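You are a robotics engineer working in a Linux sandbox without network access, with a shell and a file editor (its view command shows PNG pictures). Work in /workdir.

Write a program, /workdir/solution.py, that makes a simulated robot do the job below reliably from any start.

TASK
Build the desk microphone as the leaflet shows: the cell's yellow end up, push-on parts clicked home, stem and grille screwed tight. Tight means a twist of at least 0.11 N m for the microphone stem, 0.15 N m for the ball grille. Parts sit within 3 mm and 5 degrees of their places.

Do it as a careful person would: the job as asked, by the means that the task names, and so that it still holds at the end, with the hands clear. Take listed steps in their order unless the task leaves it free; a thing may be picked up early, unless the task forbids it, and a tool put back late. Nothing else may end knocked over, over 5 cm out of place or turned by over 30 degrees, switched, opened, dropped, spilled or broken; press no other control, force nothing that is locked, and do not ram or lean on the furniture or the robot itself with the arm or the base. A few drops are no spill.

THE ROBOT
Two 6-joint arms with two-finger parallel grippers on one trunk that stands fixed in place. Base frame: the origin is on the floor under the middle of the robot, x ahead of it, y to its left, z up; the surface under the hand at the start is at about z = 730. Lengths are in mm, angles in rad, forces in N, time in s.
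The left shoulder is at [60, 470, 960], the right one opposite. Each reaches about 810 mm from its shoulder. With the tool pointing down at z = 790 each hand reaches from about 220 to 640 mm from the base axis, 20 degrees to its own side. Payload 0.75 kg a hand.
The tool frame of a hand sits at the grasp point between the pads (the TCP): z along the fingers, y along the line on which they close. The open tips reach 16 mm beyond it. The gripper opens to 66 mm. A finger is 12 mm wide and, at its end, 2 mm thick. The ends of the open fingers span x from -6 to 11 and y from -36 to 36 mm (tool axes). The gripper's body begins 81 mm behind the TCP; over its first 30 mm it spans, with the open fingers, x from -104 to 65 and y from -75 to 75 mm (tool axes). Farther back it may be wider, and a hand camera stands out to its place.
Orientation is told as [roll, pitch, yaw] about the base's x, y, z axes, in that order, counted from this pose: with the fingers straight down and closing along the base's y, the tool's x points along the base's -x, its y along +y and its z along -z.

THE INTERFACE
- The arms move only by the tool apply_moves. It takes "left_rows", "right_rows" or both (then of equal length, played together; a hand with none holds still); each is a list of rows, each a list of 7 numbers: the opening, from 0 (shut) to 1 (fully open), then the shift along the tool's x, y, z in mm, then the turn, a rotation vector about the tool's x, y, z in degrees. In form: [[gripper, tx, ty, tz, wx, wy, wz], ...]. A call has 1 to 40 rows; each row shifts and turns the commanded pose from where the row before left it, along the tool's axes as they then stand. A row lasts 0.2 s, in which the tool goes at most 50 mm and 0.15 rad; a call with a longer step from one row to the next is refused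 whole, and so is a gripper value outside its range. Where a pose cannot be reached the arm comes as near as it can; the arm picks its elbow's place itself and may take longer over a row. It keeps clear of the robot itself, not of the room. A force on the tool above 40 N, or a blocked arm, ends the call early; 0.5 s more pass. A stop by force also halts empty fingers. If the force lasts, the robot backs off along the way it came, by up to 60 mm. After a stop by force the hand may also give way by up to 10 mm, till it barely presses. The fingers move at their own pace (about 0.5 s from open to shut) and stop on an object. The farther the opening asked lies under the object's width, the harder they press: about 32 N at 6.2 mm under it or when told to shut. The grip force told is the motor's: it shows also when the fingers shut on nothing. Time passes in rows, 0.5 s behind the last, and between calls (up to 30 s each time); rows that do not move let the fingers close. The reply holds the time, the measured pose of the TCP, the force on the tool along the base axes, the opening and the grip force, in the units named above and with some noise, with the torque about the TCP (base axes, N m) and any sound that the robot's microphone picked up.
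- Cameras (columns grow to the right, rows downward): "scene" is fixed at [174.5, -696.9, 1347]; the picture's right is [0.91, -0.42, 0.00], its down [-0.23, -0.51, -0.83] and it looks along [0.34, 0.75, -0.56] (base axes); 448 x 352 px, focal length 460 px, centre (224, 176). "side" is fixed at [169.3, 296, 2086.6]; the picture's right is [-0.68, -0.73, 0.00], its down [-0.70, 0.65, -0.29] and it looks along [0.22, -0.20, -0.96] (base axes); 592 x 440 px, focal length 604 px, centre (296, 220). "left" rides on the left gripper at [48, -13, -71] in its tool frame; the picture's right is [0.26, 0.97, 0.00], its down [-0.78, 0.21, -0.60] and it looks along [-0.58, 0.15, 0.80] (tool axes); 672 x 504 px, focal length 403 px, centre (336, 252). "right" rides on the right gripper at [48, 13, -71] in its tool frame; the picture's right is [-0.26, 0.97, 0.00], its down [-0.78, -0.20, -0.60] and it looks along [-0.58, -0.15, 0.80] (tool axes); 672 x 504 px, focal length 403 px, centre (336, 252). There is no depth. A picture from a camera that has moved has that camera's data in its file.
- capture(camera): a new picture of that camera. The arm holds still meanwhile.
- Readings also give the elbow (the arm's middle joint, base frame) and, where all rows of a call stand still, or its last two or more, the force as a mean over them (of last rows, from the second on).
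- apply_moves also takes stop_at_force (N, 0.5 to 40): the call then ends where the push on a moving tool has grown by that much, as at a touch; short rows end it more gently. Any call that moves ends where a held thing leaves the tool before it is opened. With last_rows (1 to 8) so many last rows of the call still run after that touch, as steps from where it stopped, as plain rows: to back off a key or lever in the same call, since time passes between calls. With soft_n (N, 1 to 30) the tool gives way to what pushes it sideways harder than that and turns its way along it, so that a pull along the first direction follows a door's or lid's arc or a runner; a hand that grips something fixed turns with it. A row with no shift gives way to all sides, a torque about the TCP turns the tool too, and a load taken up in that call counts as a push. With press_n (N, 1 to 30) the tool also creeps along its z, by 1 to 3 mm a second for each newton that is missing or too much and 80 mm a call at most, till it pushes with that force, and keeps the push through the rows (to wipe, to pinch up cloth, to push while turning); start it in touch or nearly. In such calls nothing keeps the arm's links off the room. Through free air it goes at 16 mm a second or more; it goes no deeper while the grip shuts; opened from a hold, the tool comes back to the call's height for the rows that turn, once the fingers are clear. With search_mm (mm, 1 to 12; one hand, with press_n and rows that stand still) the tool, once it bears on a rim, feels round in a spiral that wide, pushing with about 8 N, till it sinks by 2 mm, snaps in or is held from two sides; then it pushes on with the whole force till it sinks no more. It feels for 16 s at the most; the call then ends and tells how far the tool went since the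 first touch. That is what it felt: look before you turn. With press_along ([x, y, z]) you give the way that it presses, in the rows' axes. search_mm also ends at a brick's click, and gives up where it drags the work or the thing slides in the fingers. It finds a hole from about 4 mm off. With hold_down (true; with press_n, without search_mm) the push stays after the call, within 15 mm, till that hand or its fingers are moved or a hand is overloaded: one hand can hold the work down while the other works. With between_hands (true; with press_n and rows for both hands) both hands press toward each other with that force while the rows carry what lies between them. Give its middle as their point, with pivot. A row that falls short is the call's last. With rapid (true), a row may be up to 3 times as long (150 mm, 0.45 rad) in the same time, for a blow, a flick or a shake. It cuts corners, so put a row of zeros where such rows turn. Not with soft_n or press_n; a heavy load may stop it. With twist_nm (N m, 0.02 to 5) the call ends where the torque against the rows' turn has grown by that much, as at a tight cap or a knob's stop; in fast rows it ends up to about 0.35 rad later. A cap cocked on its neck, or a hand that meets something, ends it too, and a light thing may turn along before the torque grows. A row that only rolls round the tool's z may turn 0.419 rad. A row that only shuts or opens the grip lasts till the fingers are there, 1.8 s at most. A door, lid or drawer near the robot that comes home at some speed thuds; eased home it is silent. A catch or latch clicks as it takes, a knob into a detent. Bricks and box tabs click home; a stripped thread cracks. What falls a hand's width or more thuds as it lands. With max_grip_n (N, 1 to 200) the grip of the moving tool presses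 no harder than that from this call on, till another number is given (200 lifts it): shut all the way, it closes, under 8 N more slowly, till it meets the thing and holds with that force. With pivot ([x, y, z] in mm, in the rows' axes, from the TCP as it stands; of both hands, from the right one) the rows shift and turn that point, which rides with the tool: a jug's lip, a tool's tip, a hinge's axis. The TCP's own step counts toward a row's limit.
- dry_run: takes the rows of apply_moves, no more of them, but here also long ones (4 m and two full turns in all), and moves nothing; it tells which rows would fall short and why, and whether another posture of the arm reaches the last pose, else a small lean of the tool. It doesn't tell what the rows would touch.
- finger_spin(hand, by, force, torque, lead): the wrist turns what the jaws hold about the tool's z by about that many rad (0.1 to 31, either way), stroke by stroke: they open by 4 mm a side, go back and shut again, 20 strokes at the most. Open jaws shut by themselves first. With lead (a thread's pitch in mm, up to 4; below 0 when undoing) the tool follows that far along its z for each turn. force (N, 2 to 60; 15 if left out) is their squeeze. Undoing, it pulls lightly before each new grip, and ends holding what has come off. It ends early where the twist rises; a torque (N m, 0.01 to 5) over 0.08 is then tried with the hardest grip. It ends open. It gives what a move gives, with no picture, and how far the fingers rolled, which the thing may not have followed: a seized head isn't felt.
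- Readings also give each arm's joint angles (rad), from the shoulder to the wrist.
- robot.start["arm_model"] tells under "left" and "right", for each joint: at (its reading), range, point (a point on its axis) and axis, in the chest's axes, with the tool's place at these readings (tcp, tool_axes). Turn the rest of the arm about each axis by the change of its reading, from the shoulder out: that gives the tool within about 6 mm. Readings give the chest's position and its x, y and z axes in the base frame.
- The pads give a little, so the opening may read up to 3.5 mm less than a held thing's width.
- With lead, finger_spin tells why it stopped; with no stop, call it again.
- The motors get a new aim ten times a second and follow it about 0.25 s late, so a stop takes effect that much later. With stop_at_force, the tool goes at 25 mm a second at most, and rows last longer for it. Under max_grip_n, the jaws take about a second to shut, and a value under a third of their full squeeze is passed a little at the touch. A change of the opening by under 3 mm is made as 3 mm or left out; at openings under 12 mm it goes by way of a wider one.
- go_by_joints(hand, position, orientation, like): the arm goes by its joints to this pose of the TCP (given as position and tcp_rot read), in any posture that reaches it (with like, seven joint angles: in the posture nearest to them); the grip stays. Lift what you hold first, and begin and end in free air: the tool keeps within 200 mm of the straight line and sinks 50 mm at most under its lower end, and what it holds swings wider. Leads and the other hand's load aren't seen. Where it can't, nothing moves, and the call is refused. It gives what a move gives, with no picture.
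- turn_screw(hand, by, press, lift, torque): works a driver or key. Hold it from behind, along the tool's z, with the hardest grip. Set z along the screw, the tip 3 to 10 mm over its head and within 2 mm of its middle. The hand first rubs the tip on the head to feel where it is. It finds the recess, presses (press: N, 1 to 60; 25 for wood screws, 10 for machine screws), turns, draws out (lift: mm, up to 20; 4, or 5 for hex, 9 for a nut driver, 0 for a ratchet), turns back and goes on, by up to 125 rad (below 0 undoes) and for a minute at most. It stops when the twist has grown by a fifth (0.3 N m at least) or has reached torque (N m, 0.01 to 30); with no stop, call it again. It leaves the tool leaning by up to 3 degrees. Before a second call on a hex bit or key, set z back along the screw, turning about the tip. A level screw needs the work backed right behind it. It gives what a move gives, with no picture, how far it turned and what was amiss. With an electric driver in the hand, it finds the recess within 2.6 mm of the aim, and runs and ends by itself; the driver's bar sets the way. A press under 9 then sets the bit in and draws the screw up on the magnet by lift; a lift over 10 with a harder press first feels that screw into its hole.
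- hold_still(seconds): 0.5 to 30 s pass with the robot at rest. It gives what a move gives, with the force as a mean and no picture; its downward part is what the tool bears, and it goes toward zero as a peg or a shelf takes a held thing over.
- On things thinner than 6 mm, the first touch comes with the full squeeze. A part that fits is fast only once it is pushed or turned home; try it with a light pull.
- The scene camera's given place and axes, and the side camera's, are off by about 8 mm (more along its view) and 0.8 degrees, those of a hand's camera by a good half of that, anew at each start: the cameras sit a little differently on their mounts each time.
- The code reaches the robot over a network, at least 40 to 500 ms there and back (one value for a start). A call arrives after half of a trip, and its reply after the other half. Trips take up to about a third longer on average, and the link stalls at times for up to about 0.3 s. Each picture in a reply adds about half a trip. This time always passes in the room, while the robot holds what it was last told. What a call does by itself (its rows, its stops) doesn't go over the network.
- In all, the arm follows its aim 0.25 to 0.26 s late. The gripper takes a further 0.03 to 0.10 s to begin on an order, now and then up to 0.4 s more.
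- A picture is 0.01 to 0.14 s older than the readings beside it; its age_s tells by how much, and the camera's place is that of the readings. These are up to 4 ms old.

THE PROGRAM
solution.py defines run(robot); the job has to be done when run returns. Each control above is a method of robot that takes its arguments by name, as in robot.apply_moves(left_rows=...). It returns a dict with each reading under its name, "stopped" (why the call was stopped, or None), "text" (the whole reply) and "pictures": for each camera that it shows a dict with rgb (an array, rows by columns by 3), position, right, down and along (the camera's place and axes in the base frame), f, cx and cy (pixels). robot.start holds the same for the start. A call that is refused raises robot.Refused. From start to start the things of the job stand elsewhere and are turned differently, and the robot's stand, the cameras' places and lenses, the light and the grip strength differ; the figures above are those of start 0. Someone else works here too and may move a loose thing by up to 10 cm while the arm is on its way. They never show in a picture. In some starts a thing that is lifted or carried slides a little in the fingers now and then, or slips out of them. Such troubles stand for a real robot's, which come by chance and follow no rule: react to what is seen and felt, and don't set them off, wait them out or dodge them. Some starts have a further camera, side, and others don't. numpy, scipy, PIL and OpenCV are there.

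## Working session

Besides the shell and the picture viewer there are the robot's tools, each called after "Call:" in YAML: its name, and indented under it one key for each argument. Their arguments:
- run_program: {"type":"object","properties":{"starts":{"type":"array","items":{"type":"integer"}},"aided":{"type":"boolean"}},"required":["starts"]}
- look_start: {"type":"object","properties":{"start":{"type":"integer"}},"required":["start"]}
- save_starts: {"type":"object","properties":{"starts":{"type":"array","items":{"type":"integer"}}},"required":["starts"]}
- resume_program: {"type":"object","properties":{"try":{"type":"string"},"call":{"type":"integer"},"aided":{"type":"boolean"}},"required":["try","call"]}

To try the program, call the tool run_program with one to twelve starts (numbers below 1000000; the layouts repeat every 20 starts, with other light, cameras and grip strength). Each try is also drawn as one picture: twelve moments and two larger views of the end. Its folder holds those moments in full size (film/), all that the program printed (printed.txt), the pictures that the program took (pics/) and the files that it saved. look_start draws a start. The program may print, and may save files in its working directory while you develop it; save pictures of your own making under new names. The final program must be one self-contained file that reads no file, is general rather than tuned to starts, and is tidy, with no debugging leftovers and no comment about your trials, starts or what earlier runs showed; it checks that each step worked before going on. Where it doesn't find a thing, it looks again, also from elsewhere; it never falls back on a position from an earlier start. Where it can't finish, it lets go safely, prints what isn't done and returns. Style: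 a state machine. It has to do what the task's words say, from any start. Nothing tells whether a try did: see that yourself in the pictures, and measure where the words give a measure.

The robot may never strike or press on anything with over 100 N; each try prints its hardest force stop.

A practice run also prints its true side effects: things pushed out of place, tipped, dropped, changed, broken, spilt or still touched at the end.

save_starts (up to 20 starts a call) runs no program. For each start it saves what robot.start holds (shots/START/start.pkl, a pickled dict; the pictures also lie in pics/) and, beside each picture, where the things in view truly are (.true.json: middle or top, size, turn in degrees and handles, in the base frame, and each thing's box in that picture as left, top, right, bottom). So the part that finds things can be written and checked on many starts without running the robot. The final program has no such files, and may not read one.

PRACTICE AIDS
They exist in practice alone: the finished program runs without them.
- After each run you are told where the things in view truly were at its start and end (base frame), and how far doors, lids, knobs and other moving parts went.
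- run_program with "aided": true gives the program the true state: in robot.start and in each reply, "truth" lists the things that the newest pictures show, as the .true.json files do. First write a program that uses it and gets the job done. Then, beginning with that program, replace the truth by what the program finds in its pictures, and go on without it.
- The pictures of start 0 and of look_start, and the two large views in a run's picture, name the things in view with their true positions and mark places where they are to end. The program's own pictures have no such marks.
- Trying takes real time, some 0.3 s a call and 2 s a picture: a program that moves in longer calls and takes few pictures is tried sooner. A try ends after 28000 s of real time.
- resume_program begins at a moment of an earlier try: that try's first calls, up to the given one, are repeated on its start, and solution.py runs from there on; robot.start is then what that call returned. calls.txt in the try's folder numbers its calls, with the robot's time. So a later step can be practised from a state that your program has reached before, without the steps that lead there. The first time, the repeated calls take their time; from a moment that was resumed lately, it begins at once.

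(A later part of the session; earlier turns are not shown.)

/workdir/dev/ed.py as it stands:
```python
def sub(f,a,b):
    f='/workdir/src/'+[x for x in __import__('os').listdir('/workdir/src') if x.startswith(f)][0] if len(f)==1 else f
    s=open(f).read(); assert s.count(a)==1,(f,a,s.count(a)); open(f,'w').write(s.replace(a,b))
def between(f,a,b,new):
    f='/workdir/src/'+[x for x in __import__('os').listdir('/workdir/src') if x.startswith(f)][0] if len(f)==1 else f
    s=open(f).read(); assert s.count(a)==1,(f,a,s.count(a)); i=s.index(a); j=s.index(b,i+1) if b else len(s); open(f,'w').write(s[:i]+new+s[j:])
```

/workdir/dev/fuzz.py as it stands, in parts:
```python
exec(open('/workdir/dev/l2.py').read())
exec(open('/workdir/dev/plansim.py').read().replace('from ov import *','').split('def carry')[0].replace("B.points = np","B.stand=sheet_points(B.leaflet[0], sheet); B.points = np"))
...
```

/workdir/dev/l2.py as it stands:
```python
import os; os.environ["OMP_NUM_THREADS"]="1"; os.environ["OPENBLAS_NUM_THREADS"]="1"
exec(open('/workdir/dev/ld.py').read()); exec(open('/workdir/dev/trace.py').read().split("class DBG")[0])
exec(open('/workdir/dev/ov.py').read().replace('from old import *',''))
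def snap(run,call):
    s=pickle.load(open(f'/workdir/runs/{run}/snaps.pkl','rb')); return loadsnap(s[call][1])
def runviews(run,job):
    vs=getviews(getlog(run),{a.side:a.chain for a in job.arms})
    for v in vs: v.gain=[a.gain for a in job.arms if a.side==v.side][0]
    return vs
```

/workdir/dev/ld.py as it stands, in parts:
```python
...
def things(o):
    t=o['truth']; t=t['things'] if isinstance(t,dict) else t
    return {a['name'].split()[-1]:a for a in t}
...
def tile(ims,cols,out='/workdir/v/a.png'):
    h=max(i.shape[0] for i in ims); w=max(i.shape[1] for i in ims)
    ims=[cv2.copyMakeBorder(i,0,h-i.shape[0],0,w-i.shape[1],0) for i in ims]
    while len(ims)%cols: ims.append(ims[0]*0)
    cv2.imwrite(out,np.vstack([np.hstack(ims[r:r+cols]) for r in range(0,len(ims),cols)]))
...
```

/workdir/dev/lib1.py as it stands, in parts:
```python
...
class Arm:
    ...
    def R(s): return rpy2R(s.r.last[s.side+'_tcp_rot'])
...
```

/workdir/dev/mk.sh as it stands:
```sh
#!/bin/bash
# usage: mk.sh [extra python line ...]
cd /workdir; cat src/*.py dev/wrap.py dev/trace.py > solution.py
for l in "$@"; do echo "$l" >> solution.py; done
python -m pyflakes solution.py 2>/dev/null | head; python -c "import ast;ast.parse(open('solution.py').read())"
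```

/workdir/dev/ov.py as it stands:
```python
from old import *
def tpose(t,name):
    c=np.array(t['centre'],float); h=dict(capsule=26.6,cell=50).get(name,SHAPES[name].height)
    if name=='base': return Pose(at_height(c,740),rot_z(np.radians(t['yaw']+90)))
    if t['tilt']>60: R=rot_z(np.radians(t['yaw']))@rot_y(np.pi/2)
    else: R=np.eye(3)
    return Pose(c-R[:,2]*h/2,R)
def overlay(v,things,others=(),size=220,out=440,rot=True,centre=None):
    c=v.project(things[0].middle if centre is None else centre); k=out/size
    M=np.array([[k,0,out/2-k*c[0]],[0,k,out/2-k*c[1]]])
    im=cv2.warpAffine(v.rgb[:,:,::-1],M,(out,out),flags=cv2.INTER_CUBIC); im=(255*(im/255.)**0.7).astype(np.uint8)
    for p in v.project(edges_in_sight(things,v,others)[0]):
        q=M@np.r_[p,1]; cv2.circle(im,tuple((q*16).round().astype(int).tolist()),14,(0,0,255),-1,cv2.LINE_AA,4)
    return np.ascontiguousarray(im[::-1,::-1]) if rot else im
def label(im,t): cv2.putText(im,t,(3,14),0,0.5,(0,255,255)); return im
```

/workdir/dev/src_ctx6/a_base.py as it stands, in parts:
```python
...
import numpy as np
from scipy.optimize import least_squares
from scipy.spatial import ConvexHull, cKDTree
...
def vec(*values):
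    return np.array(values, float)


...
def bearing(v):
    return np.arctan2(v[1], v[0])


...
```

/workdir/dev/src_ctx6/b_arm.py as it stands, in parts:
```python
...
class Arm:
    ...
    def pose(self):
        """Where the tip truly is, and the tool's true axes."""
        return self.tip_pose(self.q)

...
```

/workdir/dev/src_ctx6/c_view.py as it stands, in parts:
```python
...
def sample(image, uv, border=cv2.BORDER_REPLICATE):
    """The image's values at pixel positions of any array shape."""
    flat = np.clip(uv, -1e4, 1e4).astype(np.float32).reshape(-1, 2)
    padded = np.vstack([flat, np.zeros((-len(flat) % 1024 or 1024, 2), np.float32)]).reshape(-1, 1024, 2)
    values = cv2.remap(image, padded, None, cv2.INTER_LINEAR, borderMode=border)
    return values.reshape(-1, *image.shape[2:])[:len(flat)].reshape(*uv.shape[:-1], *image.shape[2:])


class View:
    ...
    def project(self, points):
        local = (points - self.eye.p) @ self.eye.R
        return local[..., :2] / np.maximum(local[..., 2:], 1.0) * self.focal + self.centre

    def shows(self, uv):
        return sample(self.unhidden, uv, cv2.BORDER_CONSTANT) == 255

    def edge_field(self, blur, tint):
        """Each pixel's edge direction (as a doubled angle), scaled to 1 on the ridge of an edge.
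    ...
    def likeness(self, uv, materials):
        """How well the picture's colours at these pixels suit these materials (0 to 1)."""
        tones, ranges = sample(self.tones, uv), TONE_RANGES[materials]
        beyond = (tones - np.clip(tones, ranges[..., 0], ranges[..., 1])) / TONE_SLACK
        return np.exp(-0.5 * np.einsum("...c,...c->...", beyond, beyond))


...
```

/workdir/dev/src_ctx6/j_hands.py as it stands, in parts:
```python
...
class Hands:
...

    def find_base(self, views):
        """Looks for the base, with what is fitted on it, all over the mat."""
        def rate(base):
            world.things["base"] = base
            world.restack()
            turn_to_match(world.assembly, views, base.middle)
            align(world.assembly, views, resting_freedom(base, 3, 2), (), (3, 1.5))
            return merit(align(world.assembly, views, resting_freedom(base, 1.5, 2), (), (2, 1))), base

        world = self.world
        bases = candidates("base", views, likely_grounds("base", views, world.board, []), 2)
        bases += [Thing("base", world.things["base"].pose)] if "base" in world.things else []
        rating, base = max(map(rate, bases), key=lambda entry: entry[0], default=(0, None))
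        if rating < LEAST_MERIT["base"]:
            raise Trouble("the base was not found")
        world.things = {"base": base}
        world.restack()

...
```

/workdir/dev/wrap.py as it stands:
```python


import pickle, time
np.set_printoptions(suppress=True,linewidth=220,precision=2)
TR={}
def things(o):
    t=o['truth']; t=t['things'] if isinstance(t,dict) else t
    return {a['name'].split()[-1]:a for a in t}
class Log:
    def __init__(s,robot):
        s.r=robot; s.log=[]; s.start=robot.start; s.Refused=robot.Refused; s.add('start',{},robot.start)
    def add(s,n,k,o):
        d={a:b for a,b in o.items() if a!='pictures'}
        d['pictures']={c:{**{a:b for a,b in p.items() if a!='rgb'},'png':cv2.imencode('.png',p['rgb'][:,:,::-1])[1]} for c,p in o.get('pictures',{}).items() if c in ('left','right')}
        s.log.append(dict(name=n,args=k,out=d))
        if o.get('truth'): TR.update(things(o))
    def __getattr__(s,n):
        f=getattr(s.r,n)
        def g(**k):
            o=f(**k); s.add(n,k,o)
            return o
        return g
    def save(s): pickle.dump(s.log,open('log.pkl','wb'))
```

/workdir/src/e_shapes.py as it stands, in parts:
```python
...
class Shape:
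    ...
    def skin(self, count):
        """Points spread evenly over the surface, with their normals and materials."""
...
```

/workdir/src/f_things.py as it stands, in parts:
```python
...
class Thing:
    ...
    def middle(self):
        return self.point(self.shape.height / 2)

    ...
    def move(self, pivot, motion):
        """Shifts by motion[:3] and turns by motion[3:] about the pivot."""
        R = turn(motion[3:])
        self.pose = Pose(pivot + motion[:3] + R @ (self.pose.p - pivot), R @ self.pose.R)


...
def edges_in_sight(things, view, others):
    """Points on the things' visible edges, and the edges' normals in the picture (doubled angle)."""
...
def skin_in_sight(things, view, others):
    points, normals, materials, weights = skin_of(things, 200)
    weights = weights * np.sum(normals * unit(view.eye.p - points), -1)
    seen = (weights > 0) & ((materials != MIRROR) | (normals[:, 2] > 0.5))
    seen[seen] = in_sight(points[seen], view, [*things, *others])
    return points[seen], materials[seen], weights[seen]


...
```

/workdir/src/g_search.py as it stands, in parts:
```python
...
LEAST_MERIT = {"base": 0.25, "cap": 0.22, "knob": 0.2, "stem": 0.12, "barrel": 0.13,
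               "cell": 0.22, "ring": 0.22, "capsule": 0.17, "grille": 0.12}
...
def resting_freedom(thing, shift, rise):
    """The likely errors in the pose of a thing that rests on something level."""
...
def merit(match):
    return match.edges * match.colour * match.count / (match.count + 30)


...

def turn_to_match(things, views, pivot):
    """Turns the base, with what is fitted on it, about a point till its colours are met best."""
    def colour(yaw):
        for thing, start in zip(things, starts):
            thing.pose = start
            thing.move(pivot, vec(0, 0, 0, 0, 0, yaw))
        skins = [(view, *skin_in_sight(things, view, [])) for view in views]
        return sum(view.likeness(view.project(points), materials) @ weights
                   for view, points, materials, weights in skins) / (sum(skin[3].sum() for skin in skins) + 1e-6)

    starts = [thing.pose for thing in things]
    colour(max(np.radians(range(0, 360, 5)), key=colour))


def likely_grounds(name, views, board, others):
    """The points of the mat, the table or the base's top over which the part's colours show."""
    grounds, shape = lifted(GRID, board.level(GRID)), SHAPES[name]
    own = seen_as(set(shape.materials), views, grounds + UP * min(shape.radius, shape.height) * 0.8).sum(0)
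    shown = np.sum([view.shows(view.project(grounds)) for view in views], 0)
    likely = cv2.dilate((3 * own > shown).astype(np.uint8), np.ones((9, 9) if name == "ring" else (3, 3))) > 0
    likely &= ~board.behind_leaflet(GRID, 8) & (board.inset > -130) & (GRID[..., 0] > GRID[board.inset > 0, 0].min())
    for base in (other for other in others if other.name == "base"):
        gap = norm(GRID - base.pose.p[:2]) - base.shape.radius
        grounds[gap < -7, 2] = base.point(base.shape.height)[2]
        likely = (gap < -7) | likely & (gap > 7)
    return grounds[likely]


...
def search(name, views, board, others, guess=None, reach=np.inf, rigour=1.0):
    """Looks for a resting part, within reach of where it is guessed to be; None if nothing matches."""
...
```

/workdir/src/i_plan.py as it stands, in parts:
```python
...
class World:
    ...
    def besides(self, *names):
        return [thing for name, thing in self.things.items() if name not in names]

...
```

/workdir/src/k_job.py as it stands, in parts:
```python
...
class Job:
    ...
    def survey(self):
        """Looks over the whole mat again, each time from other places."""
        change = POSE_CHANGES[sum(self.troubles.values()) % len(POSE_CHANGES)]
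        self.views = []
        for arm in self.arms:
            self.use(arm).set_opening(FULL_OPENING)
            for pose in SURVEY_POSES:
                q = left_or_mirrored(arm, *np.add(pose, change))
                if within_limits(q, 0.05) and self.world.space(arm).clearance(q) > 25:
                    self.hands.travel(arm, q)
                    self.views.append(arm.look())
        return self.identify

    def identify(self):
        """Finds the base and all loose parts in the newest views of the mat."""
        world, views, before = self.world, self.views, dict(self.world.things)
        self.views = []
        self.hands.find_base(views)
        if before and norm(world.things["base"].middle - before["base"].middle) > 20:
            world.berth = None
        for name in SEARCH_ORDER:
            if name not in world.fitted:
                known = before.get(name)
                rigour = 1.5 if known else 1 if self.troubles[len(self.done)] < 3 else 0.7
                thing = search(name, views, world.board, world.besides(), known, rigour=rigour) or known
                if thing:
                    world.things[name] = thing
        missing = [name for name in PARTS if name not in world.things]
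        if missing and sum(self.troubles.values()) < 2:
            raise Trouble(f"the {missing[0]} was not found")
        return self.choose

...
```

```bash
cd /workdir; grep -v "roll \|lower " runs/057_start63/dbg.txt | cut -c1-200 | head -90
```

```text
 922 == choose grille t=1361
 922 == fetch grille t=1361
 922   plan grille right cost 0.5 lean 25 open 66 q [ 0.64  0.66  1.64  0.61  0.84 -1.8 ] 
 927   search grille [ 372.4 -117.6  767.2] ax [-0.016  0.049 -0.999] e0.43 c0.90 n316 m0.35 true [ 378. -118.  768.] tilt 180 yaw -8.0 (2.2s)
 927 == choose grille t=1367
 927 == fetch grille t=1367
 927   plan grille right cost 13.0 lean 40 open 66 q [0.58 0.9  1.29 0.66 1.33 0.87] 
 932   search grille [ 374.4 -119.7  769.1] ax [ 0.026 -0.002 -1.   ] e0.39 c0.69 n300 m0.24 true [ 378. -118.  768.] tilt 180 yaw -8.0 (2.1s)
 943   shut r grille at [ 375.  -120.3  765.3] F[3.7 2.7 3.7] w44.4 grip 32.7 
 944   align(hand) x1 grille [ 3.6 -0.2  6.1] ax [-0.638 -0.007  0.77 ] moved [ 0.1 -0.2 -0.2] e0.69 c0.69 n208 m0.42 true [1.3 3.7 5.9] 
 944   align(hand) x1 grille [ 3.7 -0.2  6.1] ax [-0.638 -0.007  0.77 ] moved [ 0.1 -0.2 -0.2] e0.69 c0.70 n210 m0.42 true [1.3 3.7 5.9] 
 945 == carry grille t=1396
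 945   dest lay [ 328.  -120.   766.9] cost 12.3 slant -140 
 945 == set_down grille t=1396
 947   align(hand) x1 grille [ 3.7 -0.2  6.2] ax [-0.637 -0.007  0.771] moved [0.1 0.  0. ] e0.62 c0.79 n209 m0.43 true [-1.1  4.  10.8] 
 947   align(hand) x1 grille [ 3.7 -0.1  6.2] ax [-0.636 -0.006  0.771] moved [0.1 0.1 0. ] e0.63 c0.79 n210 m0.43 true [-1.1  4.  10.8] 
 959   push r 4N miss [0.6 1.  9. ] n6 clicks 4 F[-1.1 -1.9 12.6] w44.2 
 962 == choose grille t=1418
 962 == fetch grille t=1418
 962   plan grille right cost 0.9 lean 40 open 66 q [0.62 0.81 1.5  0.7  1.22 0.83] 
 967   search grille [ 324.2 -116.3  764.3] ax [ 0.865 -0.501  0.041] e0.36 c0.91 n297 m0.30 true [ 329. -114.  763.] tilt 90 yaw 60.0 (2.3s)
 979   shut r grille at [ 328.3 -118.8  763.4] F[ 0.5  1.  -0.2] w44.0 grip 33.0 
 980   align(hand) x1 grille [ 7.5 -0.4 10.9] ax [-0.742 -0.003 -0.67 ] moved [ 0.2 -0.4 -0.2] e0.39 c0.95 n194 m0.33 true [ 4.4  4.4 10.3] 
 980   align(hand) x1 grille [ 7.6 -0.2 10.3] ax [-0.75   0.001 -0.662] moved [ 0.4 -0.2 -0.8] e0.44 c0.92 n191 m0.35 true [ 4.4  4.4 10.3] 
 981 == carry grille t=1445
 981   dest seat [354.6  48.4 930.2] cost 0.2 slant -48 
 981 == offer grille t=1445
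 985   align(hand) x1 grille [ 7.7 -0.1 10.5] ax [-0.748  0.001 -0.663] moved [ 0.2  0.3 -0.4] e0.41 c0.83 n376 m0.31 true [ 1.7  0.4 17.4] 
 985   align(hand) x1 grille [ 7.7 -0.1 10.5] ax [-0.747 -0.006 -0.665] moved [ 0.2  0.3 -0.4] e0.41 c0.83 n380 m0.32 true [ 1.7  0.4 17.4] 
 985   align x4 base [332.8  45.  751.8] ax [0. 0. 1.] moved [0. 0. 0.] e0.00 c0.00 n0 m0.00 true [338.  47. 758.] tilt 0 yaw -80.0 
 985   align x4 barrel [355.3  48.2 866.9] ax [-0.004 -0.005  1.   ] moved [ 0.7 -0.3 -0.4] e0.52 c0.78 n169 m0.35 true [360.  50. 868.] tilt 1 yaw 112.0 
1007   push r 4N miss [-6.4 -1.  -5. ] n13 clicks 4 F[-0.2 -0.1  5.5] w44.0 
1010 == screw grille t=1484
1015   align x4 base [332.8  44.6 751.8] ax [0. 0. 1.] moved [-0.  -0.4  0.1] e0.61 c0.99 n100 m0.47 true [338.  47. 758.] tilt 0 yaw -80.0 
1015   align x5 barrel [354.   47.3 867.7] ax [-0.01  -0.034  0.999] moved [-0.5 -1.1  0.3] e0.38 c0.86 n562 m0.31 true [359.  51. 868.] tilt 1 yaw 118.0 
1024   shut r barrel at [354.   48.9 856.9] F[-0.7 -1.3  1.4] w29.2 grip 19.9 
1030   align x1 grille [351.9  50.3 928. ] ax [-0.004 -0.005  1.   ] moved [-3.2  2.4  7.2] e0.36 c0.96 n220 m0.31 true [358.  51. 927.] tilt 1 yaw 173.0 
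1041   shut l grille at [350.9  50.3 930.5] F[ 1.2 -3.1 -0.1] w46.1 grip 31.6 
1053   shut l grille at [352.5  50.4 929.8] F[-0.8  2.   0.2] w44.9 grip 33.1 
1063   shut l grille at [352.7  50.5 928.4] F[ 0.9 -2.5  3.2] w44.5 grip 32.7 
1074   shut l grille at [352.5  50.2 926.1] F[ 1.9 -2.6  3.9] w45.4 grip 32.7 
1103 == check grille t=1621
1109   align x4 base [332.3  45.4 751.6] ax [0. 0. 1.] moved [-0.5  0.8 -0.2] e0.53 c0.92 n123 m0.40 true [338.  47. 758.] tilt 0 yaw -80.0 
1109   align x5 barrel [353.3  50.3 868. ] ax [-0.014  0.019  1.   ] moved [-0.7  1.   0.8] e0.42 c0.89 n374 m0.34 true [359.  51. 868.] tilt 2 yaw 118.0 
1109   align x1 grille [352.   53.1 925.2] ax [-0.014  0.019  1.   ] moved [-0.5  1.9  3.4] e0.36 c0.95 n235 m0.31 true [358.  53. 922.] tilt 2 yaw 162.0 
1120   align x4 base [333.   44.7 751.1] ax [-0.005  0.006  1.   ] moved [ 0.6 -0.7 -0.6] e0.62 c0.94 n276 m0.52 true [338.  47. 758.] tilt 0 yaw -80.0 
1120   align x4 base [332.7  44.7 751.4] ax [-0.003  0.005  1.   ] moved [ 0.3 -0.7 -0.2] e0.59 c0.95 n243 m0.50 true [338.  47. 758.] tilt 0 yaw -80.0 
1120   align x4 base [332.4  45.3 751.1] ax [-0.001 -0.003  1.   ] moved [ 0.1 -0.1 -0.5] e0.67 c0.94 n230 m0.56 true [338.  47. 758.] tilt 0 yaw -80.0 
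1120   align x4 base [332.7  45.5 751.2] ax [-0.001 -0.002  1.   ] moved [ 0.4  0.2 -0.4] e0.66 c0.92 n282 m0.55 true [338.  47. 758.] tilt 0 yaw -80.0 
1120   align x5 barrel [353.7  50.  867.3] ax [-0.01   0.018  1.   ] moved [-0.3  0.8  0.2] e0.45 c0.82 n944 m0.36 true [359.  51. 868.] tilt 2 yaw 118.0 
1120 == straighten grille t=1651
1132   shut l grille at [353.4  50.7 924.8] F[ 1.8 -2.3  3.9] w47.8 grip 33.3 
1139 == check grille t=1681
1144   align x4 base [332.4  45.3 751.4] ax [0. 0. 1.] moved [ 0.  -0.1 -0.3] e0.58 c0.92 n156 m0.45 true [338.  47. 758.] tilt 0 yaw -80.0 
1144   align x5 barrel [353.5  49.4 867.4] ax [-0.01   0.003  1.   ] moved [-0.5  0.3  0.6] e0.45 c0.87 n386 m0.36 true [359.  51. 868.] tilt 1 yaw 118.0 
1144   align x1 grille [352.5  51.5 924.1] ax [-0.01   0.003  1.   ] moved [-0.5  1.9  2.7] e0.36 c0.93 n229 m0.30 true [359.  51. 922.] tilt 1 yaw 162.0 
1155   align x4 base [333.   44.7 751.1] ax [-0.005  0.005  1.   ] moved [ 0.6 -0.6 -0.3] e0.60 c0.94 n274 m0.51 true [338.  47. 758.] tilt 0 yaw -80.0 
1155   align x4 base [332.6  44.8 751.2] ax [-0.003  0.003  1.   ] moved [ 0.2 -0.4 -0.2] e0.59 c0.95 n244 m0.50 true [338.  47. 758.] tilt 0 yaw -80.0 
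1155   align x4 base [332.5  45.4 751.4] ax [-0.001 -0.004  1.   ] moved [ 0.1  0.1 -0. ] e0.67 c0.92 n223 m0.55 true [338.  47. 758.] tilt 0 yaw -80.0 
1155   align x4 base [332.9  45.5 751.1] ax [-0.001 -0.002  1.   ] moved [ 0.6  0.2 -0.3] e0.68 c0.93 n284 m0.57 true [338.  47. 758.] tilt 0 yaw -80.0 
1155   align x5 barrel [353.8  49.3 867.1] ax [-0.009  0.005  1.   ] moved [-0.2  0.2  0.2] e0.45 c0.82 n951 m0.36 true [359.  51. 868.] tilt 1 yaw 118.0 
1155 == choose grille t=1703
1155 == finish grille t=1703
1158 END base true [338.  47. 758.] tilt 0 yaw -80.0
1158 END cap true [319.  15. 773.] tilt 0 yaw 116.0
1158 END knob true [309.  70. 774.] tilt 0 yaw -159.0
1158 END stem true [359.  50. 800.] tilt 0 yaw 8.0
1158 END barrel true [359.  51. 868.] tilt 1 yaw 118.0
1158 END cell true [360.  51. 893.] tilt 1 yaw -99.0
1158 END ring true [358.  51. 889.] tilt 1 yaw -36.0
1158 END capsule true [359.  51. 918.] tilt 1 yaw -52.0
1158 END grille true [359.  51. 922.] tilt 1 yaw 162.0
```

```bash
cd /workdir; dev/mk.sh "LOSE={'cap','knob','stem','barrel','ring','cell','capsule','grille'}"
```

```text
(no output)
```

Call:
run_program:
  starts: [2,5]
  aided: true

```text
start 2: the program ran to its end; ended at 755 s after 455 calls; force stops 0; side effects: none; picture: runs/058_start2/film.png
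truly, at the start (base frame, mm): microphone cell middle [324.0, -19.0, 765.0], turned -107.0 degrees; channel colour ring middle [319.0, -293.0, 745.0], turned -103.0 degrees; gain wheel knob middle [525.0, 195.0, 748.0], turned 148.0 degrees; talk button cap middle [409.0, 322.0, 748.0], turned 71.0 degrees; microphone stem middle [305.0, 279.0, 750.0], turned -114.0 degrees; microphone barrel middle [400.0, 250.0, 756.0], turned -81.0 degrees; ball grille middle [543.0, -322.0, 768.0], turned 130.0 degrees; microphone capsule middle [464.0, -160.0, 753.0], turned -147.0 degrees; microphone base middle [423.0, -50.0, 758.0], turned -90.0 degrees; microphone work board middle [478.0, -50.0, 750.0], turned -90.0 degrees; microphone leaflet middle [642.0, -50.0, 873.0], turned -90.0 degrees
truly, at the end (base frame, mm): microphone cell middle [289.0, -131.0, 765.0], turned -123.0 degrees; channel colour ring middle [319.0, -293.0, 745.0], turned -103.0 degrees; gain wheel knob middle [525.0, 195.0, 748.0], turned 148.0 degrees; talk button cap middle [270.0, 0.0, 773.0], turned -111.0 degrees; microphone stem middle [303.0, 280.0, 750.0], turned 156.0 degrees; microphone barrel middle [420.0, 254.0, 755.0], turned 7.0 degrees; ball grille middle [543.0, -322.0, 768.0], turned 130.0 degrees; microphone capsule middle [464.0, -160.0, 753.0], turned -147.0 degrees
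Stopped because the base was not found. Not done: cap, knob, stem, barrel, cell, ring, capsule, grille.

start 5: the program ran to its end; ended at 753 s after 443 calls; force stops 0; side effects: none; picture: runs/058_start5/film.png
truly, at the start (base frame, mm): microphone cell middle [315.0, -240.0, 765.0], turned 123.0 degrees; channel colour ring middle [496.0, -143.0, 745.0], turned -10.0 degrees; gain wheel knob middle [401.0, 316.0, 748.0], turned 76.0 degrees; talk button cap middle [350.0, -128.0, 748.0], turned -48.0 degrees; microphone stem middle [352.0, 328.0, 750.0], turned 140.0 degrees; microphone barrel middle [321.0, 139.0, 756.0], turned -126.0 degrees; ball grille middle [466.0, -317.0, 768.0], turned -21.0 degrees; microphone capsule middle [416.0, -125.0, 753.0], turned -9.0 degrees; microphone base middle [423.0, 0.0, 758.0], turned -90.0 degrees; microphone work board middle [478.0, 0.0, 750.0], turned -90.0 degrees; microphone leaflet middle [642.0, 0.0, 873.0], turned -90.0 degrees
truly, at the end (base frame, mm): microphone cell middle [315.0, -240.0, 765.0], turned 122.0 degrees; channel colour ring middle [496.0, -143.0, 745.0], turned -10.0 degrees; gain wheel knob middle [401.0, 316.0, 748.0], turned 76.0 degrees; talk button cap middle [263.0, 11.0, 774.0], turned -19.0 degrees; microphone stem middle [350.0, 325.0, 750.0], turned -131.0 degrees; microphone barrel middle [267.0, 210.0, 783.0], turned 1.0 degrees; ball grille middle [466.0, -317.0, 768.0], turned -21.0 degrees; microphone capsule middle [416.0, -125.0, 753.0], turned -10.0 degrees
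Stopped because the base was not found. Not done: cap, knob, stem, barrel, cell, ring, capsule, grille.
```

```bash
cd /workdir; for s in 2 5; do echo ---- $s; awk '/LOSE/{f=1} f' runs/058_start$s/dbg.txt | cut -c1-200 | head -40; grep "base" runs/058_start$s/dbg.txt | cut -c1-200 | head -14; done
```

```text
---- 2
 169   LOSE cap
 171   !! TROUBLE lost on purpose @ push2 < offer
 171 == recover cap t=258
 176 == survey cap t=263
 199 == identify cap t=299
 199   align x1 base [283.   35.3 752.5] ax [0. 0. 1.] moved [ 3.  -4.7  0.5] e0.31 c0.81 n813 m0.24 true [281.  36. 758.] tilt 0 yaw -65.0 
 199   align x1 base [282.9  35.2 752.5] ax [0. 0. 1.] moved [-0.  -0.1 -0. ] e0.30 c0.81 n807 m0.23 true [281.  36. 758.] tilt 0 yaw -65.0 
 199   align x1 base [283.   35.1 752.6] ax [0. 0. 1.] moved [ 0.8 -0.2  0.4] e0.31 c0.81 n806 m0.24 true [281.  36. 758.] tilt 0 yaw -65.0 
 199   align x1 base [282.9  35.1 752.5] ax [0. 0. 1.] moved [-0.1  0.  -0.1] e0.30 c0.81 n807 m0.23 true [281.  36. 758.] tilt 0 yaw -65.0 
 199   !! TROUBLE the base was not found @ find_base < identify
 199 == recover cap t=299
 203 == survey cap t=306
 227 == identify cap t=344
 227   align x1 base [283.1  35.1 752.3] ax [0. 0. 1.] moved [ 3.1 -4.9  0.3] e0.28 c0.87 n766 m0.24 true [281.  36. 758.] tilt 0 yaw -65.0 
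 227   align x1 base [283.1  35.1 752.3] ax [0. 0. 1.] moved [-0. -0.  0.] e0.28 c0.86 n775 m0.23 true [281.  36. 758.] tilt 0 yaw -65.0 
 227   align x1 base [283.1  35.  752.3] ax [0. 0. 1.] moved [ 0.2 -0.1 -0.2] e0.28 c0.87 n775 m0.24 true [281.  36. 758.] tilt 0 yaw -65.0 
 227   align x1 base [283.1  35.1 752.2] ax [0. 0. 1.] moved [-0.1  0.1 -0.1] e0.28 c0.86 n775 m0.23 true [281.  36. 758.] tilt 0 yaw -65.0 
 227   !! TROUBLE the base was not found @ find_base < identify
 227 == recover cap t=344
 231 == survey cap t=350
 255 == identify cap t=388
 255   align x1 base [283.4  35.1 752.8] ax [0. 0. 1.] moved [-0.6 -0.9  0.8] e0.34 c0.85 n613 m0.27 true [281.  36. 758.] tilt 0 yaw -65.0 
 255   align x1 base [283.2  35.1 752.4] ax [0. 0. 1.] moved [-0.1  0.  -0.4] e0.33 c0.85 n610 m0.26 true [281.  36. 758.] tilt 0 yaw -65.0 
 255   align x1 base [283.4  35.1 752.9] ax [0. 0. 1.] moved [0.3 0.  0.7] e0.34 c0.85 n613 m0.27 true [281.  36. 758.] tilt 0 yaw -65.0 
 255   align x1 base [283.3  35.1 752.3] ax [0. 0. 1.] moved [-0.1  0.  -0.6] e0.33 c0.85 n610 m0.27 true [281.  36. 758.] tilt 0 yaw -65.0 
 255   search barrel [422.3 253.7 754.5] ax [-0.111  0.994  0.006] e0.36 c0.85 n371 m0.28 true [420. 254. 755.] tilt 90 yaw 7.0 (4.6s)
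 255   search grille [ 545.9 -321.7  769.6] ax [0. 0. 1.] e0.43 c0.97 n242 m0.37 true [ 543. -322.  768.] tilt 0 yaw 130.0 (6.3s)
 255   search stem [304.6 280.4 749.4] ax [-0.404 -0.915  0.004] e0.30 c0.95 n264 m0.25 true [303. 280. 750.] tilt 90 yaw 156.0 (3.3s)
 255   search ring [ 322.  -293.5  746.1] ax [0. 0. 1.] e0.75 c0.71 n160 m0.45 true [ 319. -293.  745.] tilt 0 yaw -103.0 (2.3s)
 255   search cap [273.2   0.  773. ] ax [0. 0. 1.] e0.66 c0.99 n114 m0.52 true [271.   0. 773.] tilt 0 yaw -111.0 (2.7s)
 255   search cell [ 292.6 -131.6  764.6] ax [-0.  0.  1.] e0.57 c0.66 n285 m0.34 true [ 289. -131.  765.] tilt 0 yaw -123.0 (3.9s)
 255   search capsule [ 466.7 -160.4  754. ] ax [0. 0. 1.] e0.53 c0.62 n291 m0.30 true [ 464. -160.  753.] tilt 0 yaw -147.0 (4.2s)
 255   search knob [527.5 194.9 748.2] ax [0. 0. 1.] e0.62 c0.88 n198 m0.48 true [525. 195. 748.] tilt 0 yaw 148.0 (4.5s)
 255 == choose cap t=388
 255 == drag  t=388
 260   align x1 base [283.2  35.4 752.6] ax [0. 0. 1.] moved [-0.1  0.3  0.3] e0.24 c0.82 n619 m0.19 true [281.  36. 758.] tilt 0 yaw -65.0 
 260   !! TROUBLE the base is not where it was @ find_assembly < drag
 260 == recover  t=426
 264 == survey  t=430
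 288 == identify  t=470
  60   align x1 base [425.5 -50.2 752.9] ax [0. 0. 1.] moved [ 1.5 -2.2  0.9] e0.58 c0.98 n948 m0.55 true [423. -50. 758.] tilt 0 yaw -90.0 
  60   align x1 base [425.6 -50.2 752.9] ax [0. 0. 1.] moved [ 0.1 -0.   0. ] e0.55 c0.98 n953 m0.52 true [423. -50. 758.] tilt 0 yaw -90.0 
 106   align x1 base [425.4 -50.2 752.8] ax [0. 0. 1.] moved [-0.2  0.1 -0.1] e0.52 c0.98 n578 m0.49 true [423. -50. 758.] tilt 0 yaw -90.0 
 131   align x1 base [283.1  35.7 752.4] ax [0. 0. 1.] moved [-0.   0.4 -0.4] e0.52 c0.99 n624 m0.49 true [281.  36. 758.] tilt 0 yaw -65.0 
 155   align x1 base [282.2  35.3 752.2] ax [0. 0. 1.] moved [-0.9 -0.4 -0.2] e0.55 c0.97 n283 m0.49 true [281.  36. 758.] tilt 0 yaw -65.0 
 199   align x1 base [283.   35.3 752.5] ax [0. 0. 1.] moved [ 3.  -4.7  0.5] e0.31 c0.81 n813 m0.24 true [281.  36. 758.] tilt 0 yaw -65.0 
 199   align x1 base [282.9  35.2 752.5] ax [0. 0. 1.] moved [-0.  -0.1 -0. ] e0.30 c0.81 n807 m0.23 true [281.  36. 758.] tilt 0 yaw -65.0 
 199   align x1 base [283.   35.1 752.6] ax [0. 0. 1.] moved [ 0.8 -0.2  0.4] e0.31 c0.81 n806 m0.24 true [281.  36. 758.] tilt 0 yaw -65.0 
 199   align x1 base [282.9  35.1 752.5] ax [0. 0. 1.] moved [-0.1  0.  -0.1] e0.30 c0.81 n807 m0.23 true [281.  36. 758.] tilt 0 yaw -65.0 
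 199   !! TROUBLE the base was not found @ find_base < identify
 227   align x1 base [283.1  35.1 752.3] ax [0. 0. 1.] moved [ 3.1 -4.9  0.3] e0.28 c0.87 n766 m0.24 true [281.  36. 758.] tilt 0 yaw -65.0 
 227   align x1 base [283.1  35.1 752.3] ax [0. 0. 1.] moved [-0. -0.  0.] e0.28 c0.86 n775 m0.23 true [281.  36. 758.] tilt 0 yaw -65.0 
 227   align x1 base [283.1  35.  752.3] ax [0. 0. 1.] moved [ 0.2 -0.1 -0.2] e0.28 c0.87 n775 m0.24 true [281.  36. 758.] tilt 0 yaw -65.0 
 227   align x1 base [283.1  35.1 752.2] ax [0. 0. 1.] moved [-0.1  0.1 -0.1] e0.28 c0.86 n775 m0.23 true [281.  36. 758.] tilt 0 yaw -65.0 
---- 5
 158   LOSE cap
 160   !! TROUBLE lost on purpose @ push2 < offer
 160 == recover cap t=254
 165 == survey cap t=260
 189 == identify cap t=299
 189   align x1 base [284.9  36.4 753.8] ax [0. 0. 1.] moved [0.9 0.4 1.8] e0.29 c0.83 n866 m0.23 true [284.  41. 758.] tilt 0 yaw -86.0 
 189   align x1 base [285.   36.3 753.9] ax [0. 0. 1.] moved [ 0.1 -0.1  0.1] e0.28 c0.82 n866 m0.22 true [284.  41. 758.] tilt 0 yaw -86.0 
 189   align x1 base [284.9  36.4 753.9] ax [0. 0. 1.] moved [-1.5 -0.9  2.5] e0.29 c0.83 n866 m0.23 true [284.  41. 758.] tilt 0 yaw -86.0 
 189   align x1 base [284.9  36.3 754.1] ax [0. 0. 1.] moved [-0.1 -0.   0.2] e0.27 c0.83 n866 m0.22 true [284.  41. 758.] tilt 0 yaw -86.0 
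 189   !! TROUBLE the base was not found @ find_base < identify
 189 == recover cap t=299
 193 == survey cap t=306
 217 == identify cap t=344
 217   align x1 base [284.8  36.2 753.3] ax [0. 0. 1.] moved [4.8 0.2 1.3] e0.27 c0.81 n863 m0.21 true [284.  41. 758.] tilt 0 yaw -86.0 
 217   align x1 base [285.   36.3 753.6] ax [0. 0. 1.] moved [0.1 0.1 0.3] e0.25 c0.81 n863 m0.20 true [284.  41. 758.] tilt 0 yaw -86.0 
 217   align x1 base [285.   36.2 753.8] ax [0. 0. 1.] moved [ 0.2 -0.1 -0.3] e0.27 c0.81 n864 m0.21 true [284.  41. 758.] tilt 0 yaw -86.0 
 217   align x1 base [285.   36.3 753.7] ax [0. 0. 1.] moved [-0.1  0.1 -0.1] e0.26 c0.81 n861 m0.20 true [284.  41. 758.] tilt 0 yaw -86.0 
 217   !! TROUBLE the base was not found @ find_base < identify
 217 == recover cap t=344
 221 == survey cap t=350
 245 == identify cap t=387
 245   align x1 base [285.   36.3 753.8] ax [0. 0. 1.] moved [1.  0.3 1.8] e0.33 c0.81 n694 m0.26 true [284.  41. 758.] tilt 0 yaw -86.0 
 245   align x1 base [284.9  36.2 753.8] ax [0. 0. 1.] moved [-0.1 -0.   0. ] e0.33 c0.82 n676 m0.26 true [284.  41. 758.] tilt 0 yaw -86.0 
 245   align x1 base [284.9  36.4 754.4] ax [0. 0. 1.] moved [-0.   0.1  0.7] e0.31 c0.83 n693 m0.25 true [284.  41. 758.] tilt 0 yaw -86.0 
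 245   align x1 base [285.   36.4 754.1] ax [0. 0. 1.] moved [ 0.  -0.  -0.2] e0.30 c0.83 n695 m0.24 true [284.  41. 758.] tilt 0 yaw -86.0 
 245   search barrel [267.8 205.1 785.8] ax [0. 0. 1.] e0.39 c0.62 n370 m0.22 true [267. 210. 783.] tilt 0 yaw 1.0 (4.1s)
 245   search grille [ 465.1 -322.3  764.8] ax [0. 0. 1.] e0.42 c0.95 n242 m0.36 true [ 466. -317.  768.] tilt 0 yaw -21.0 (7.0s)
 245   search stem [351.  320.5 752.9] ax [-0.754  0.656  0.001] e0.41 c0.92 n323 m0.35 true [350. 325. 750.] tilt 90 yaw -131.0 (3.8s)
 245   search ring [ 495.1 -147.9  745. ] ax [0. 0. 1.] e0.63 c0.90 n212 m0.50 true [ 496. -143.  745.] tilt 0 yaw -10.0 (2.9s)
 245   search cap [263.    6.4 775.8] ax [0. 0. 1.] e0.69 c0.99 n174 m0.58 true [263.  11. 774.] tilt 0 yaw -16.0 (2.0s)
 245   search cell [ 313.8 -243.8  762.9] ax [0. 0. 1.] e0.54 c0.73 n271 m0.36 true [ 315. -240.  765.] tilt 0 yaw 122.0 (4.3s)
 245   search capsule [ 415.1 -129.8  752.6] ax [0. 0. 1.] e0.49 c0.61 n285 m0.27 true [ 416. -125.  753.] tilt 0 yaw -10.0 (4.3s)
 245   search knob [401.8 310.9 751.3] ax [0. 0. 1.] e0.59 c0.92 n169 m0.46 true [401. 316. 748.] tilt 0 yaw 76.0 (3.9s)
 245 == choose cap t=387
 245 == drag  t=387
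 250   align x1 base [286.4  36.9 751.9] ax [0. 0. 1.] moved [ 1.5  0.7 -1.9] e0.28 c0.84 n625 m0.22 true [284.  41. 758.] tilt 0 yaw -86.0 
 258   lower r to [283.7  15.1 767.9] miss [-0.   0.5 -0.2] n6 trim [ 3.6  0.1  3.5 -0.2 -3.   3. ] F[-0.4 -2.   1.7] w30.4 
 259   !! TROUBLE the right hand has not got hold of the stud @ shut_on < drag
 259 == recover  t=435
 264 == survey  t=441
  60   align x1 base [423.2  -4.9 753.6] ax [0. 0. 1.] moved [-0.8 -0.9  1.6] e0.57 c0.98 n874 m0.54 true [423.   0. 758.] tilt 0 yaw -90.0 
  60   align x1 base [423.2  -4.9 753.8] ax [0. 0. 1.] moved [-0.1 -0.   0.2] e0.54 c0.98 n878 m0.51 true [423.   0. 758.] tilt 0 yaw -90.0 
 100   align x1 base [423.6  -4.7 753. ] ax [0. 0. 1.] moved [ 0.5  0.1 -0.8] e0.48 c0.99 n600 m0.45 true [423.   0. 758.] tilt 0 yaw -90.0 
 123   align x1 base [285.5  35.9 752.8] ax [0. 0. 1.] moved [ 1.7 -0.4 -0.2] e0.55 c0.98 n606 m0.51 true [285.  41. 758.] tilt 0 yaw -86.0 
 146   align x1 base [286.4  37.2 751.4] ax [0. 0. 1.] moved [ 0.9  1.3 -1.4] e0.48 c0.98 n428 m0.44 true [285.  41. 758.] tilt 0 yaw -86.0 
 189   align x1 base [284.9  36.4 753.8] ax [0. 0. 1.] moved [0.9 0.4 1.8] e0.29 c0.83 n866 m0.23 true [284.  41. 758.] tilt 0 yaw -86.0 
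 189   align x1 base [285.   36.3 753.9] ax [0. 0. 1.] moved [ 0.1 -0.1  0.1] e0.28 c0.82 n866 m0.22 true [284.  41. 758.] tilt 0 yaw -86.0 
 189   align x1 base [284.9  36.4 753.9] ax [0. 0. 1.] moved [-1.5 -0.9  2.5] e0.29 c0.83 n866 m0.23 true [284.  41. 758.] tilt 0 yaw -86.0 
 189   align x1 base [284.9  36.3 754.1] ax [0. 0. 1.] moved [-0.1 -0.   0.2] e0.27 c0.83 n866 m0.22 true [284.  41. 758.] tilt 0 yaw -86.0 
 189   !! TROUBLE the base was not found @ find_base < identify
 217   align x1 base [284.8  36.2 753.3] ax [0. 0. 1.] moved [4.8 0.2 1.3] e0.27 c0.81 n863 m0.21 true [284.  41. 758.] tilt 0 yaw -86.0 
 217   align x1 base [285.   36.3 753.6] ax [0. 0. 1.] moved [0.1 0.1 0.3] e0.25 c0.81 n863 m0.20 true [284.  41. 758.] tilt 0 yaw -86.0 
 217   align x1 base [285.   36.2 753.8] ax [0. 0. 1.] moved [ 0.2 -0.1 -0.3] e0.27 c0.81 n864 m0.21 true [284.  41. 758.] tilt 0 yaw -86.0 
 217   align x1 base [285.   36.3 753.7] ax [0. 0. 1.] moved [-0.1  0.1 -0.1] e0.26 c0.81 n861 m0.20 true [284.  41. 758.] tilt 0 yaw -86.0 
```

```bash
cd /workdir; cat > /tmp/u4.py <<'E'
exec(open('/workdir/dev/l2.py').read())
ims=[]
for run,a,b in (('058_start2',176,199),('058_start5',165,189)):
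    job=snap(run,a); vs=[v for v in runviews(run,job) if a<v.i<=b]; w=job.world
    base=w.things['base']; start=base.pose
    ims+=[overlay(v,[base],size=300,out=400) for v in vs if v.shows(v.project(base.middle[None]))[0]][:4]
    rows=[]
    for yaw in range(-180,180,5):
        base.pose=start; base.move(base.middle,vec(0,0,0,0,0,np.radians(yaw)))
        skins=[(view,*skin_in_sight([base],view,[])) for view in vs]
        c=sum(view.likeness(view.project(p),m)@wt for view,p,m,wt in skins)/sum(s[3].sum() for s in skins)
        es=[(v,*edges_in_sight([base],v,[])) for v in vs]
        e=sum(np.sum(sample(v.edge_field(2,1),v.project(p))*n) for v,p,n in es if len(p))/sum(len(p) for v,p,n in es)
        rows.append((yaw,round(c,3),round(e,3)))
    base.pose=start
    print(run,[r for r in rows if r[0]==0],sorted(rows,key=lambda r:-r[1])[:5],sorted(rows,key=lambda r:-r[2])[:5],np.median(rows,0))
tile(ims,4)
E
python /tmp/u4.py
```

```text
058_start2 [(0, np.float64(0.792), np.float64(0.437))] [(-100, np.float64(0.805), np.float64(0.303)), (0, np.float64(0.792), np.float64(0.437)), (-95, np.float64(0.772), np.float64(0.269)), (-105, np.float64(0.769), np.float64(0.245)), (-5, np.float64(0.765), np.float64(0.365))] [(0, np.float64(0.792), np.float64(0.437)), (-5, np.float64(0.765), np.float64(0.365)), (-100, np.float64(0.805), np.float64(0.303)), (5, np.float64(0.756), np.float64(0.293)), (-10, np.float64(0.711), np.float64(0.271))] [-2.5  0.7  0.2]
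058_start5 [(0, np.float64(0.783), np.float64(0.312))] [(-95, np.float64(0.815), np.float64(0.232)), (-100, np.float64(0.812), np.float64(0.209)), (-90, np.float64(0.8), np.float64(0.191)), (5, np.float64(0.788), np.float64(0.307)), (0, np.float64(0.783), np.float64(0.312))] [(0, np.float64(0.783), np.float64(0.312)), (5, np.float64(0.788), np.float64(0.307)), (-5, np.float64(0.736), np.float64(0.271)), (-95, np.float64(0.815), np.float64(0.232)), (-10, np.float64(0.66), np.float64(0.223))] [-2.5  0.7  0.2]
```

View /workdir/v/a.png

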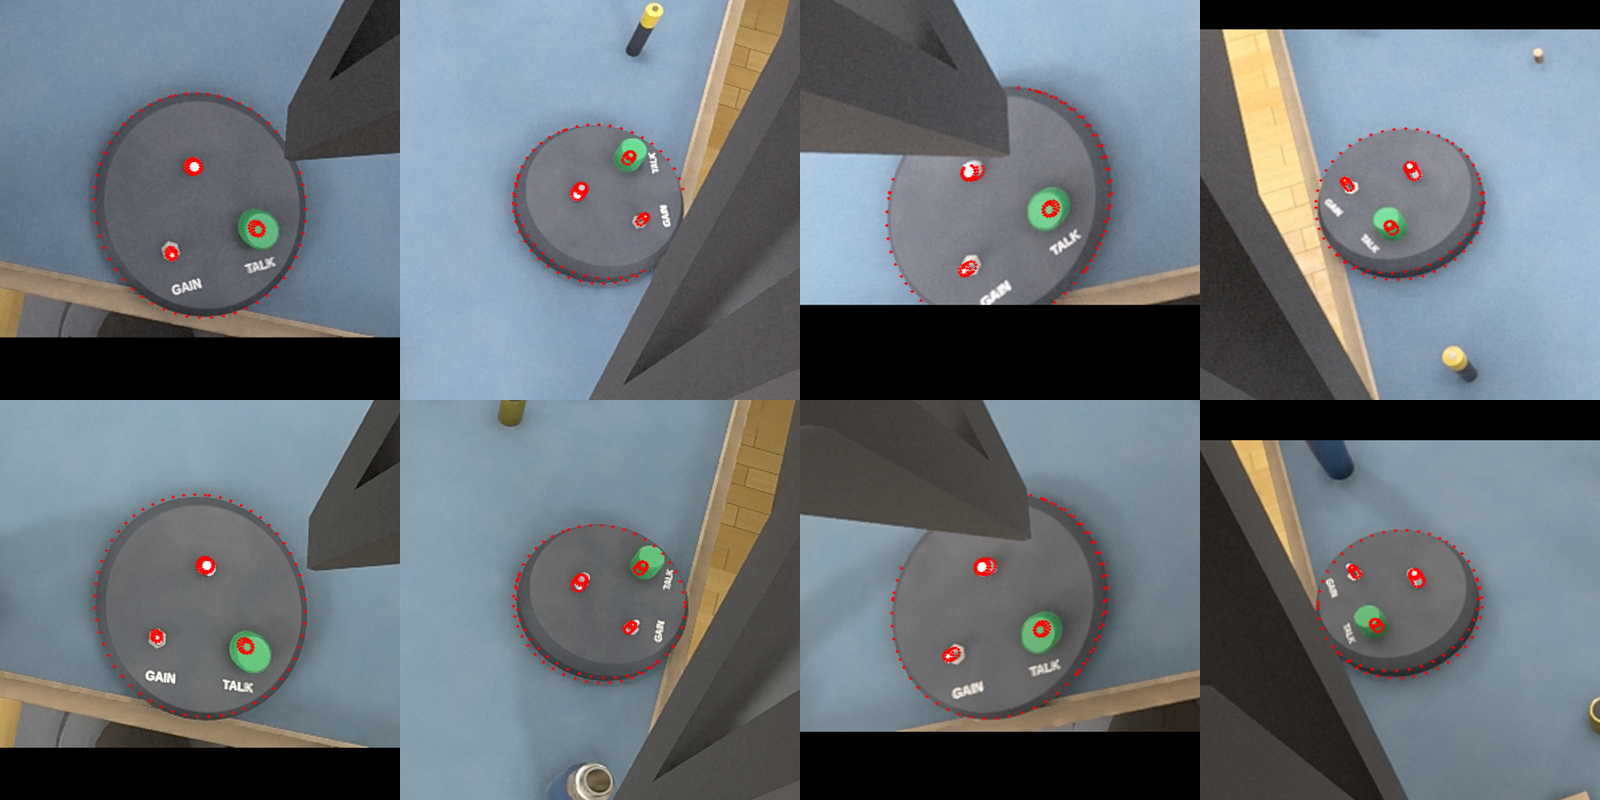

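```bash
cd /workdir; sed -n 1,30p src/a_base.py; cat > /tmp/e2.py <<'E'
exec(open('/workdir/dev/ed.py').read())
between('g','def turn_to_match','def likely_grounds','''def turn_to_match(things, views, pivot):
    """Turns the base, with what is fitted on it, about a point till it matches the pictures best."""
    def place(yaw):
        for thing, start in zip(things, starts):
            thing.pose = start
            thing.move(pivot, vec(0, 0, 0, 0, 0, yaw))

    def colour(yaw):
        place(yaw)
        skins = [(view, *skin_in_sight(things, view, [])) for view in views]
        return sum(view.likeness(view.project(points), materials) @ weights
                   for view, points, materials, weights in skins) / (sum(skin[3].sum() for skin in skins) + 1e-6)

    def fit(yaw):
        place(yaw)
        return merit(align(things, views, resting_freedom(things[0], 3, 2), (), (3, 1.5)))

    starts, yaws = [thing.pose for thing in things], np.radians(range(0, 360, 5))
    colours = np.array([colour(yaw) for yaw in yaws])
    peaks = colours * (colours == maximum_filter1d(colours, 7, mode="wrap"))
    fit(max(yaws[np.argsort(-peaks)[:3]], key=fit))


''')
sub('j','''            align(world.assembly, views, resting_freedom(base, 3, 2), (), (3, 1.5))
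''','')
sub('a','from scipy.optimize','from scipy.ndimage import maximum_filter1d\nfrom scipy.optimize')
E
python /tmp/e2.py; cat > /tmp/u5.py <<'E'
exec(open('/workdir/dev/l2.py').read())
al=align
def align(things,*a,**k):
    m=al(things,*a,**k); print('   ',things[0].middle,round(np.degrees(bearing(things[0].pose.R[:,0]))),f'e{m.edges:.2f} c{m.colour:.2f} m{merit(m):.2f}'); return m
for run,a,b in (('058_start2',176,199),('058_start5',165,189),('056_start63',828,853)):
    job=snap(run,a); vs=[v for v in runviews(run,job) if a<v.i<=b]; w=job.world
    print(run,round(np.degrees(bearing(w.things['base'].pose.R[:,0])))); t=time.time()
    job.hands.find_base(vs); print(round(np.degrees(bearing(w.things['base'].pose.R[:,0]))),time.time()-t)
E
python /tmp/u5.py
```

```text
"""Builds the desk microphone with two soft-jointed arms and their hand cameras.

The program is a state machine (class Job).  It calibrates both arms on the
leaflet, finds the parts, draws the base to where a hand can stand upright
over it, and fits the parts in the leaflet's order.  Every state checks its
result by sight, sound or touch before the next one begins.

Lengths are in mm, angles in rad unless named degrees, forces in N.
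"""
import contextlib
import copy
import functools
import itertools
from collections import Counter, namedtuple

import cv2
import numpy as np
from scipy.optimize import least_squares
from scipy.spatial import ConvexHull, cKDTree
from scipy.spatial.transform import Rotation


# ---------------------------------------------------------------- geometry

EX, EY, UP = np.eye(3)
DOWNWARD = np.diag([-1.0, 1.0, -1.0])       # tool axes with the fingers down
BOARD_Z, TABLE_Z = 740.0, 730.0

Pose = namedtuple("Pose", "p R")

058_start2 25
    [283.   35.3 752.5] -74 e0.31 c0.81 m0.24
    [280.9  45.  752.8] -1 e0.26 c0.72 m0.18
    [282.8  35.2 752.4] -140 e0.26 c0.71 m0.18
    [283.   35.3 752.5] -74 e0.31 c0.81 m0.24
    [282.9  35.2 752.5] -75 e0.30 c0.81 m0.23
    [283.   35.1 752.6] -75 e0.31 c0.81 m0.24
    [282.9  35.3 752.4] 25 e0.47 c0.79 m0.36
    [282.8  35.1 752.2] -161 e0.24 c0.72 m0.17
    [282.9  35.3 752.4] 25 e0.47 c0.79 m0.36
    [282.9  35.3 752.4] 25 e0.47 c0.79 m0.36
25 4.544679641723633
058_start5 4
    [284.9  36.4 753.8] -94 e0.29 c0.83 m0.23
    [285.1  36.3 753.7] 4 e0.44 c0.78 m0.33
    [284.9  36.3 753.2] 173 e0.23 c0.72 m0.16
    [285.1  36.3 753.7] 4 e0.44 c0.78 m0.33
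    [285.1  36.3 753.9] 4 e0.42 c0.78 m0.32
    [284.9  36.4 753.9] -94 e0.29 c0.83 m0.23
    [285.1  36.3 753.7] 4 e0.44 c0.78 m0.33
    [284.9  36.3 753.2] -174 e0.23 c0.71 m0.16
    [285.1  36.3 753.7] 4 e0.44 c0.78 m0.33
    [285.1  36.3 754. ] 4 e0.42 c0.78 m0.32
4 4.529415845870972
056_start63 9
    [332.8  45.  751.7] 9 e0.52 c0.86 m0.43
    [332.4  45.9 752.1] 162 e0.13 c0.42 m0.05
    [332.5  45.9 752.1] -132 e0.18 c0.39 m0.07
    [332.8  45.  751.7] 9 e0.52 c0.86 m0.43
    [332.8  45.  751.8] 9 e0.50 c0.86 m0.42
    [332.8  45.  751.7] 9 e0.52 c0.86 m0.43
    [332.6  45.8 752.7] 148 e0.13 c0.42 m0.05
    [332.4  45.7 751.6] 178 e0.14 c0.42 m0.06
    [332.8  45.  751.7] 9 e0.52 c0.86 m0.43
    [332.8  45.  751.8] 9 e0.50 c0.86 m0.42
9 11.6274733543396
```

```bash
cd /workdir; cat > /tmp/e3.py <<'E'
exec(open('/workdir/dev/ed.py').read())
sub('j','def find_base(self, views):','def find_base(self, views, rigour):')
sub('j','if rating < LEAST_MERIT["base"]:','if rating < rigour * LEAST_MERIT["base"]:')
sub('k','''        self.views = []
        self.hands.find_base(views)
''','''        self.views, rigour = [], 1 if self.troubles[len(self.done)] < 3 else 0.7
        self.hands.find_base(views, rigour)
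''')
sub('k','''                rigour = 1.5 if known else 1 if self.troubles[len(self.done)] < 3 else 0.7
                thing = search(name, views, world.board, world.besides(), known, rigour=rigour) or known
''','''                thing = search(name, views, world.board, world.besides(), known, rigour=1.5 if known else rigour)
''')
sub('k','''                if thing:
                    world.things[name] = thing
        missing''','''                if thing or known:
                    world.things[name] = thing or known
        missing''')
E
python /tmp/e3.py; dev/mk.sh "LOSE={'cap','knob','stem','barrel','ring','cell','capsule','grille'}"; awk 'length>120' src/*.py
```

```text
(no output)
```

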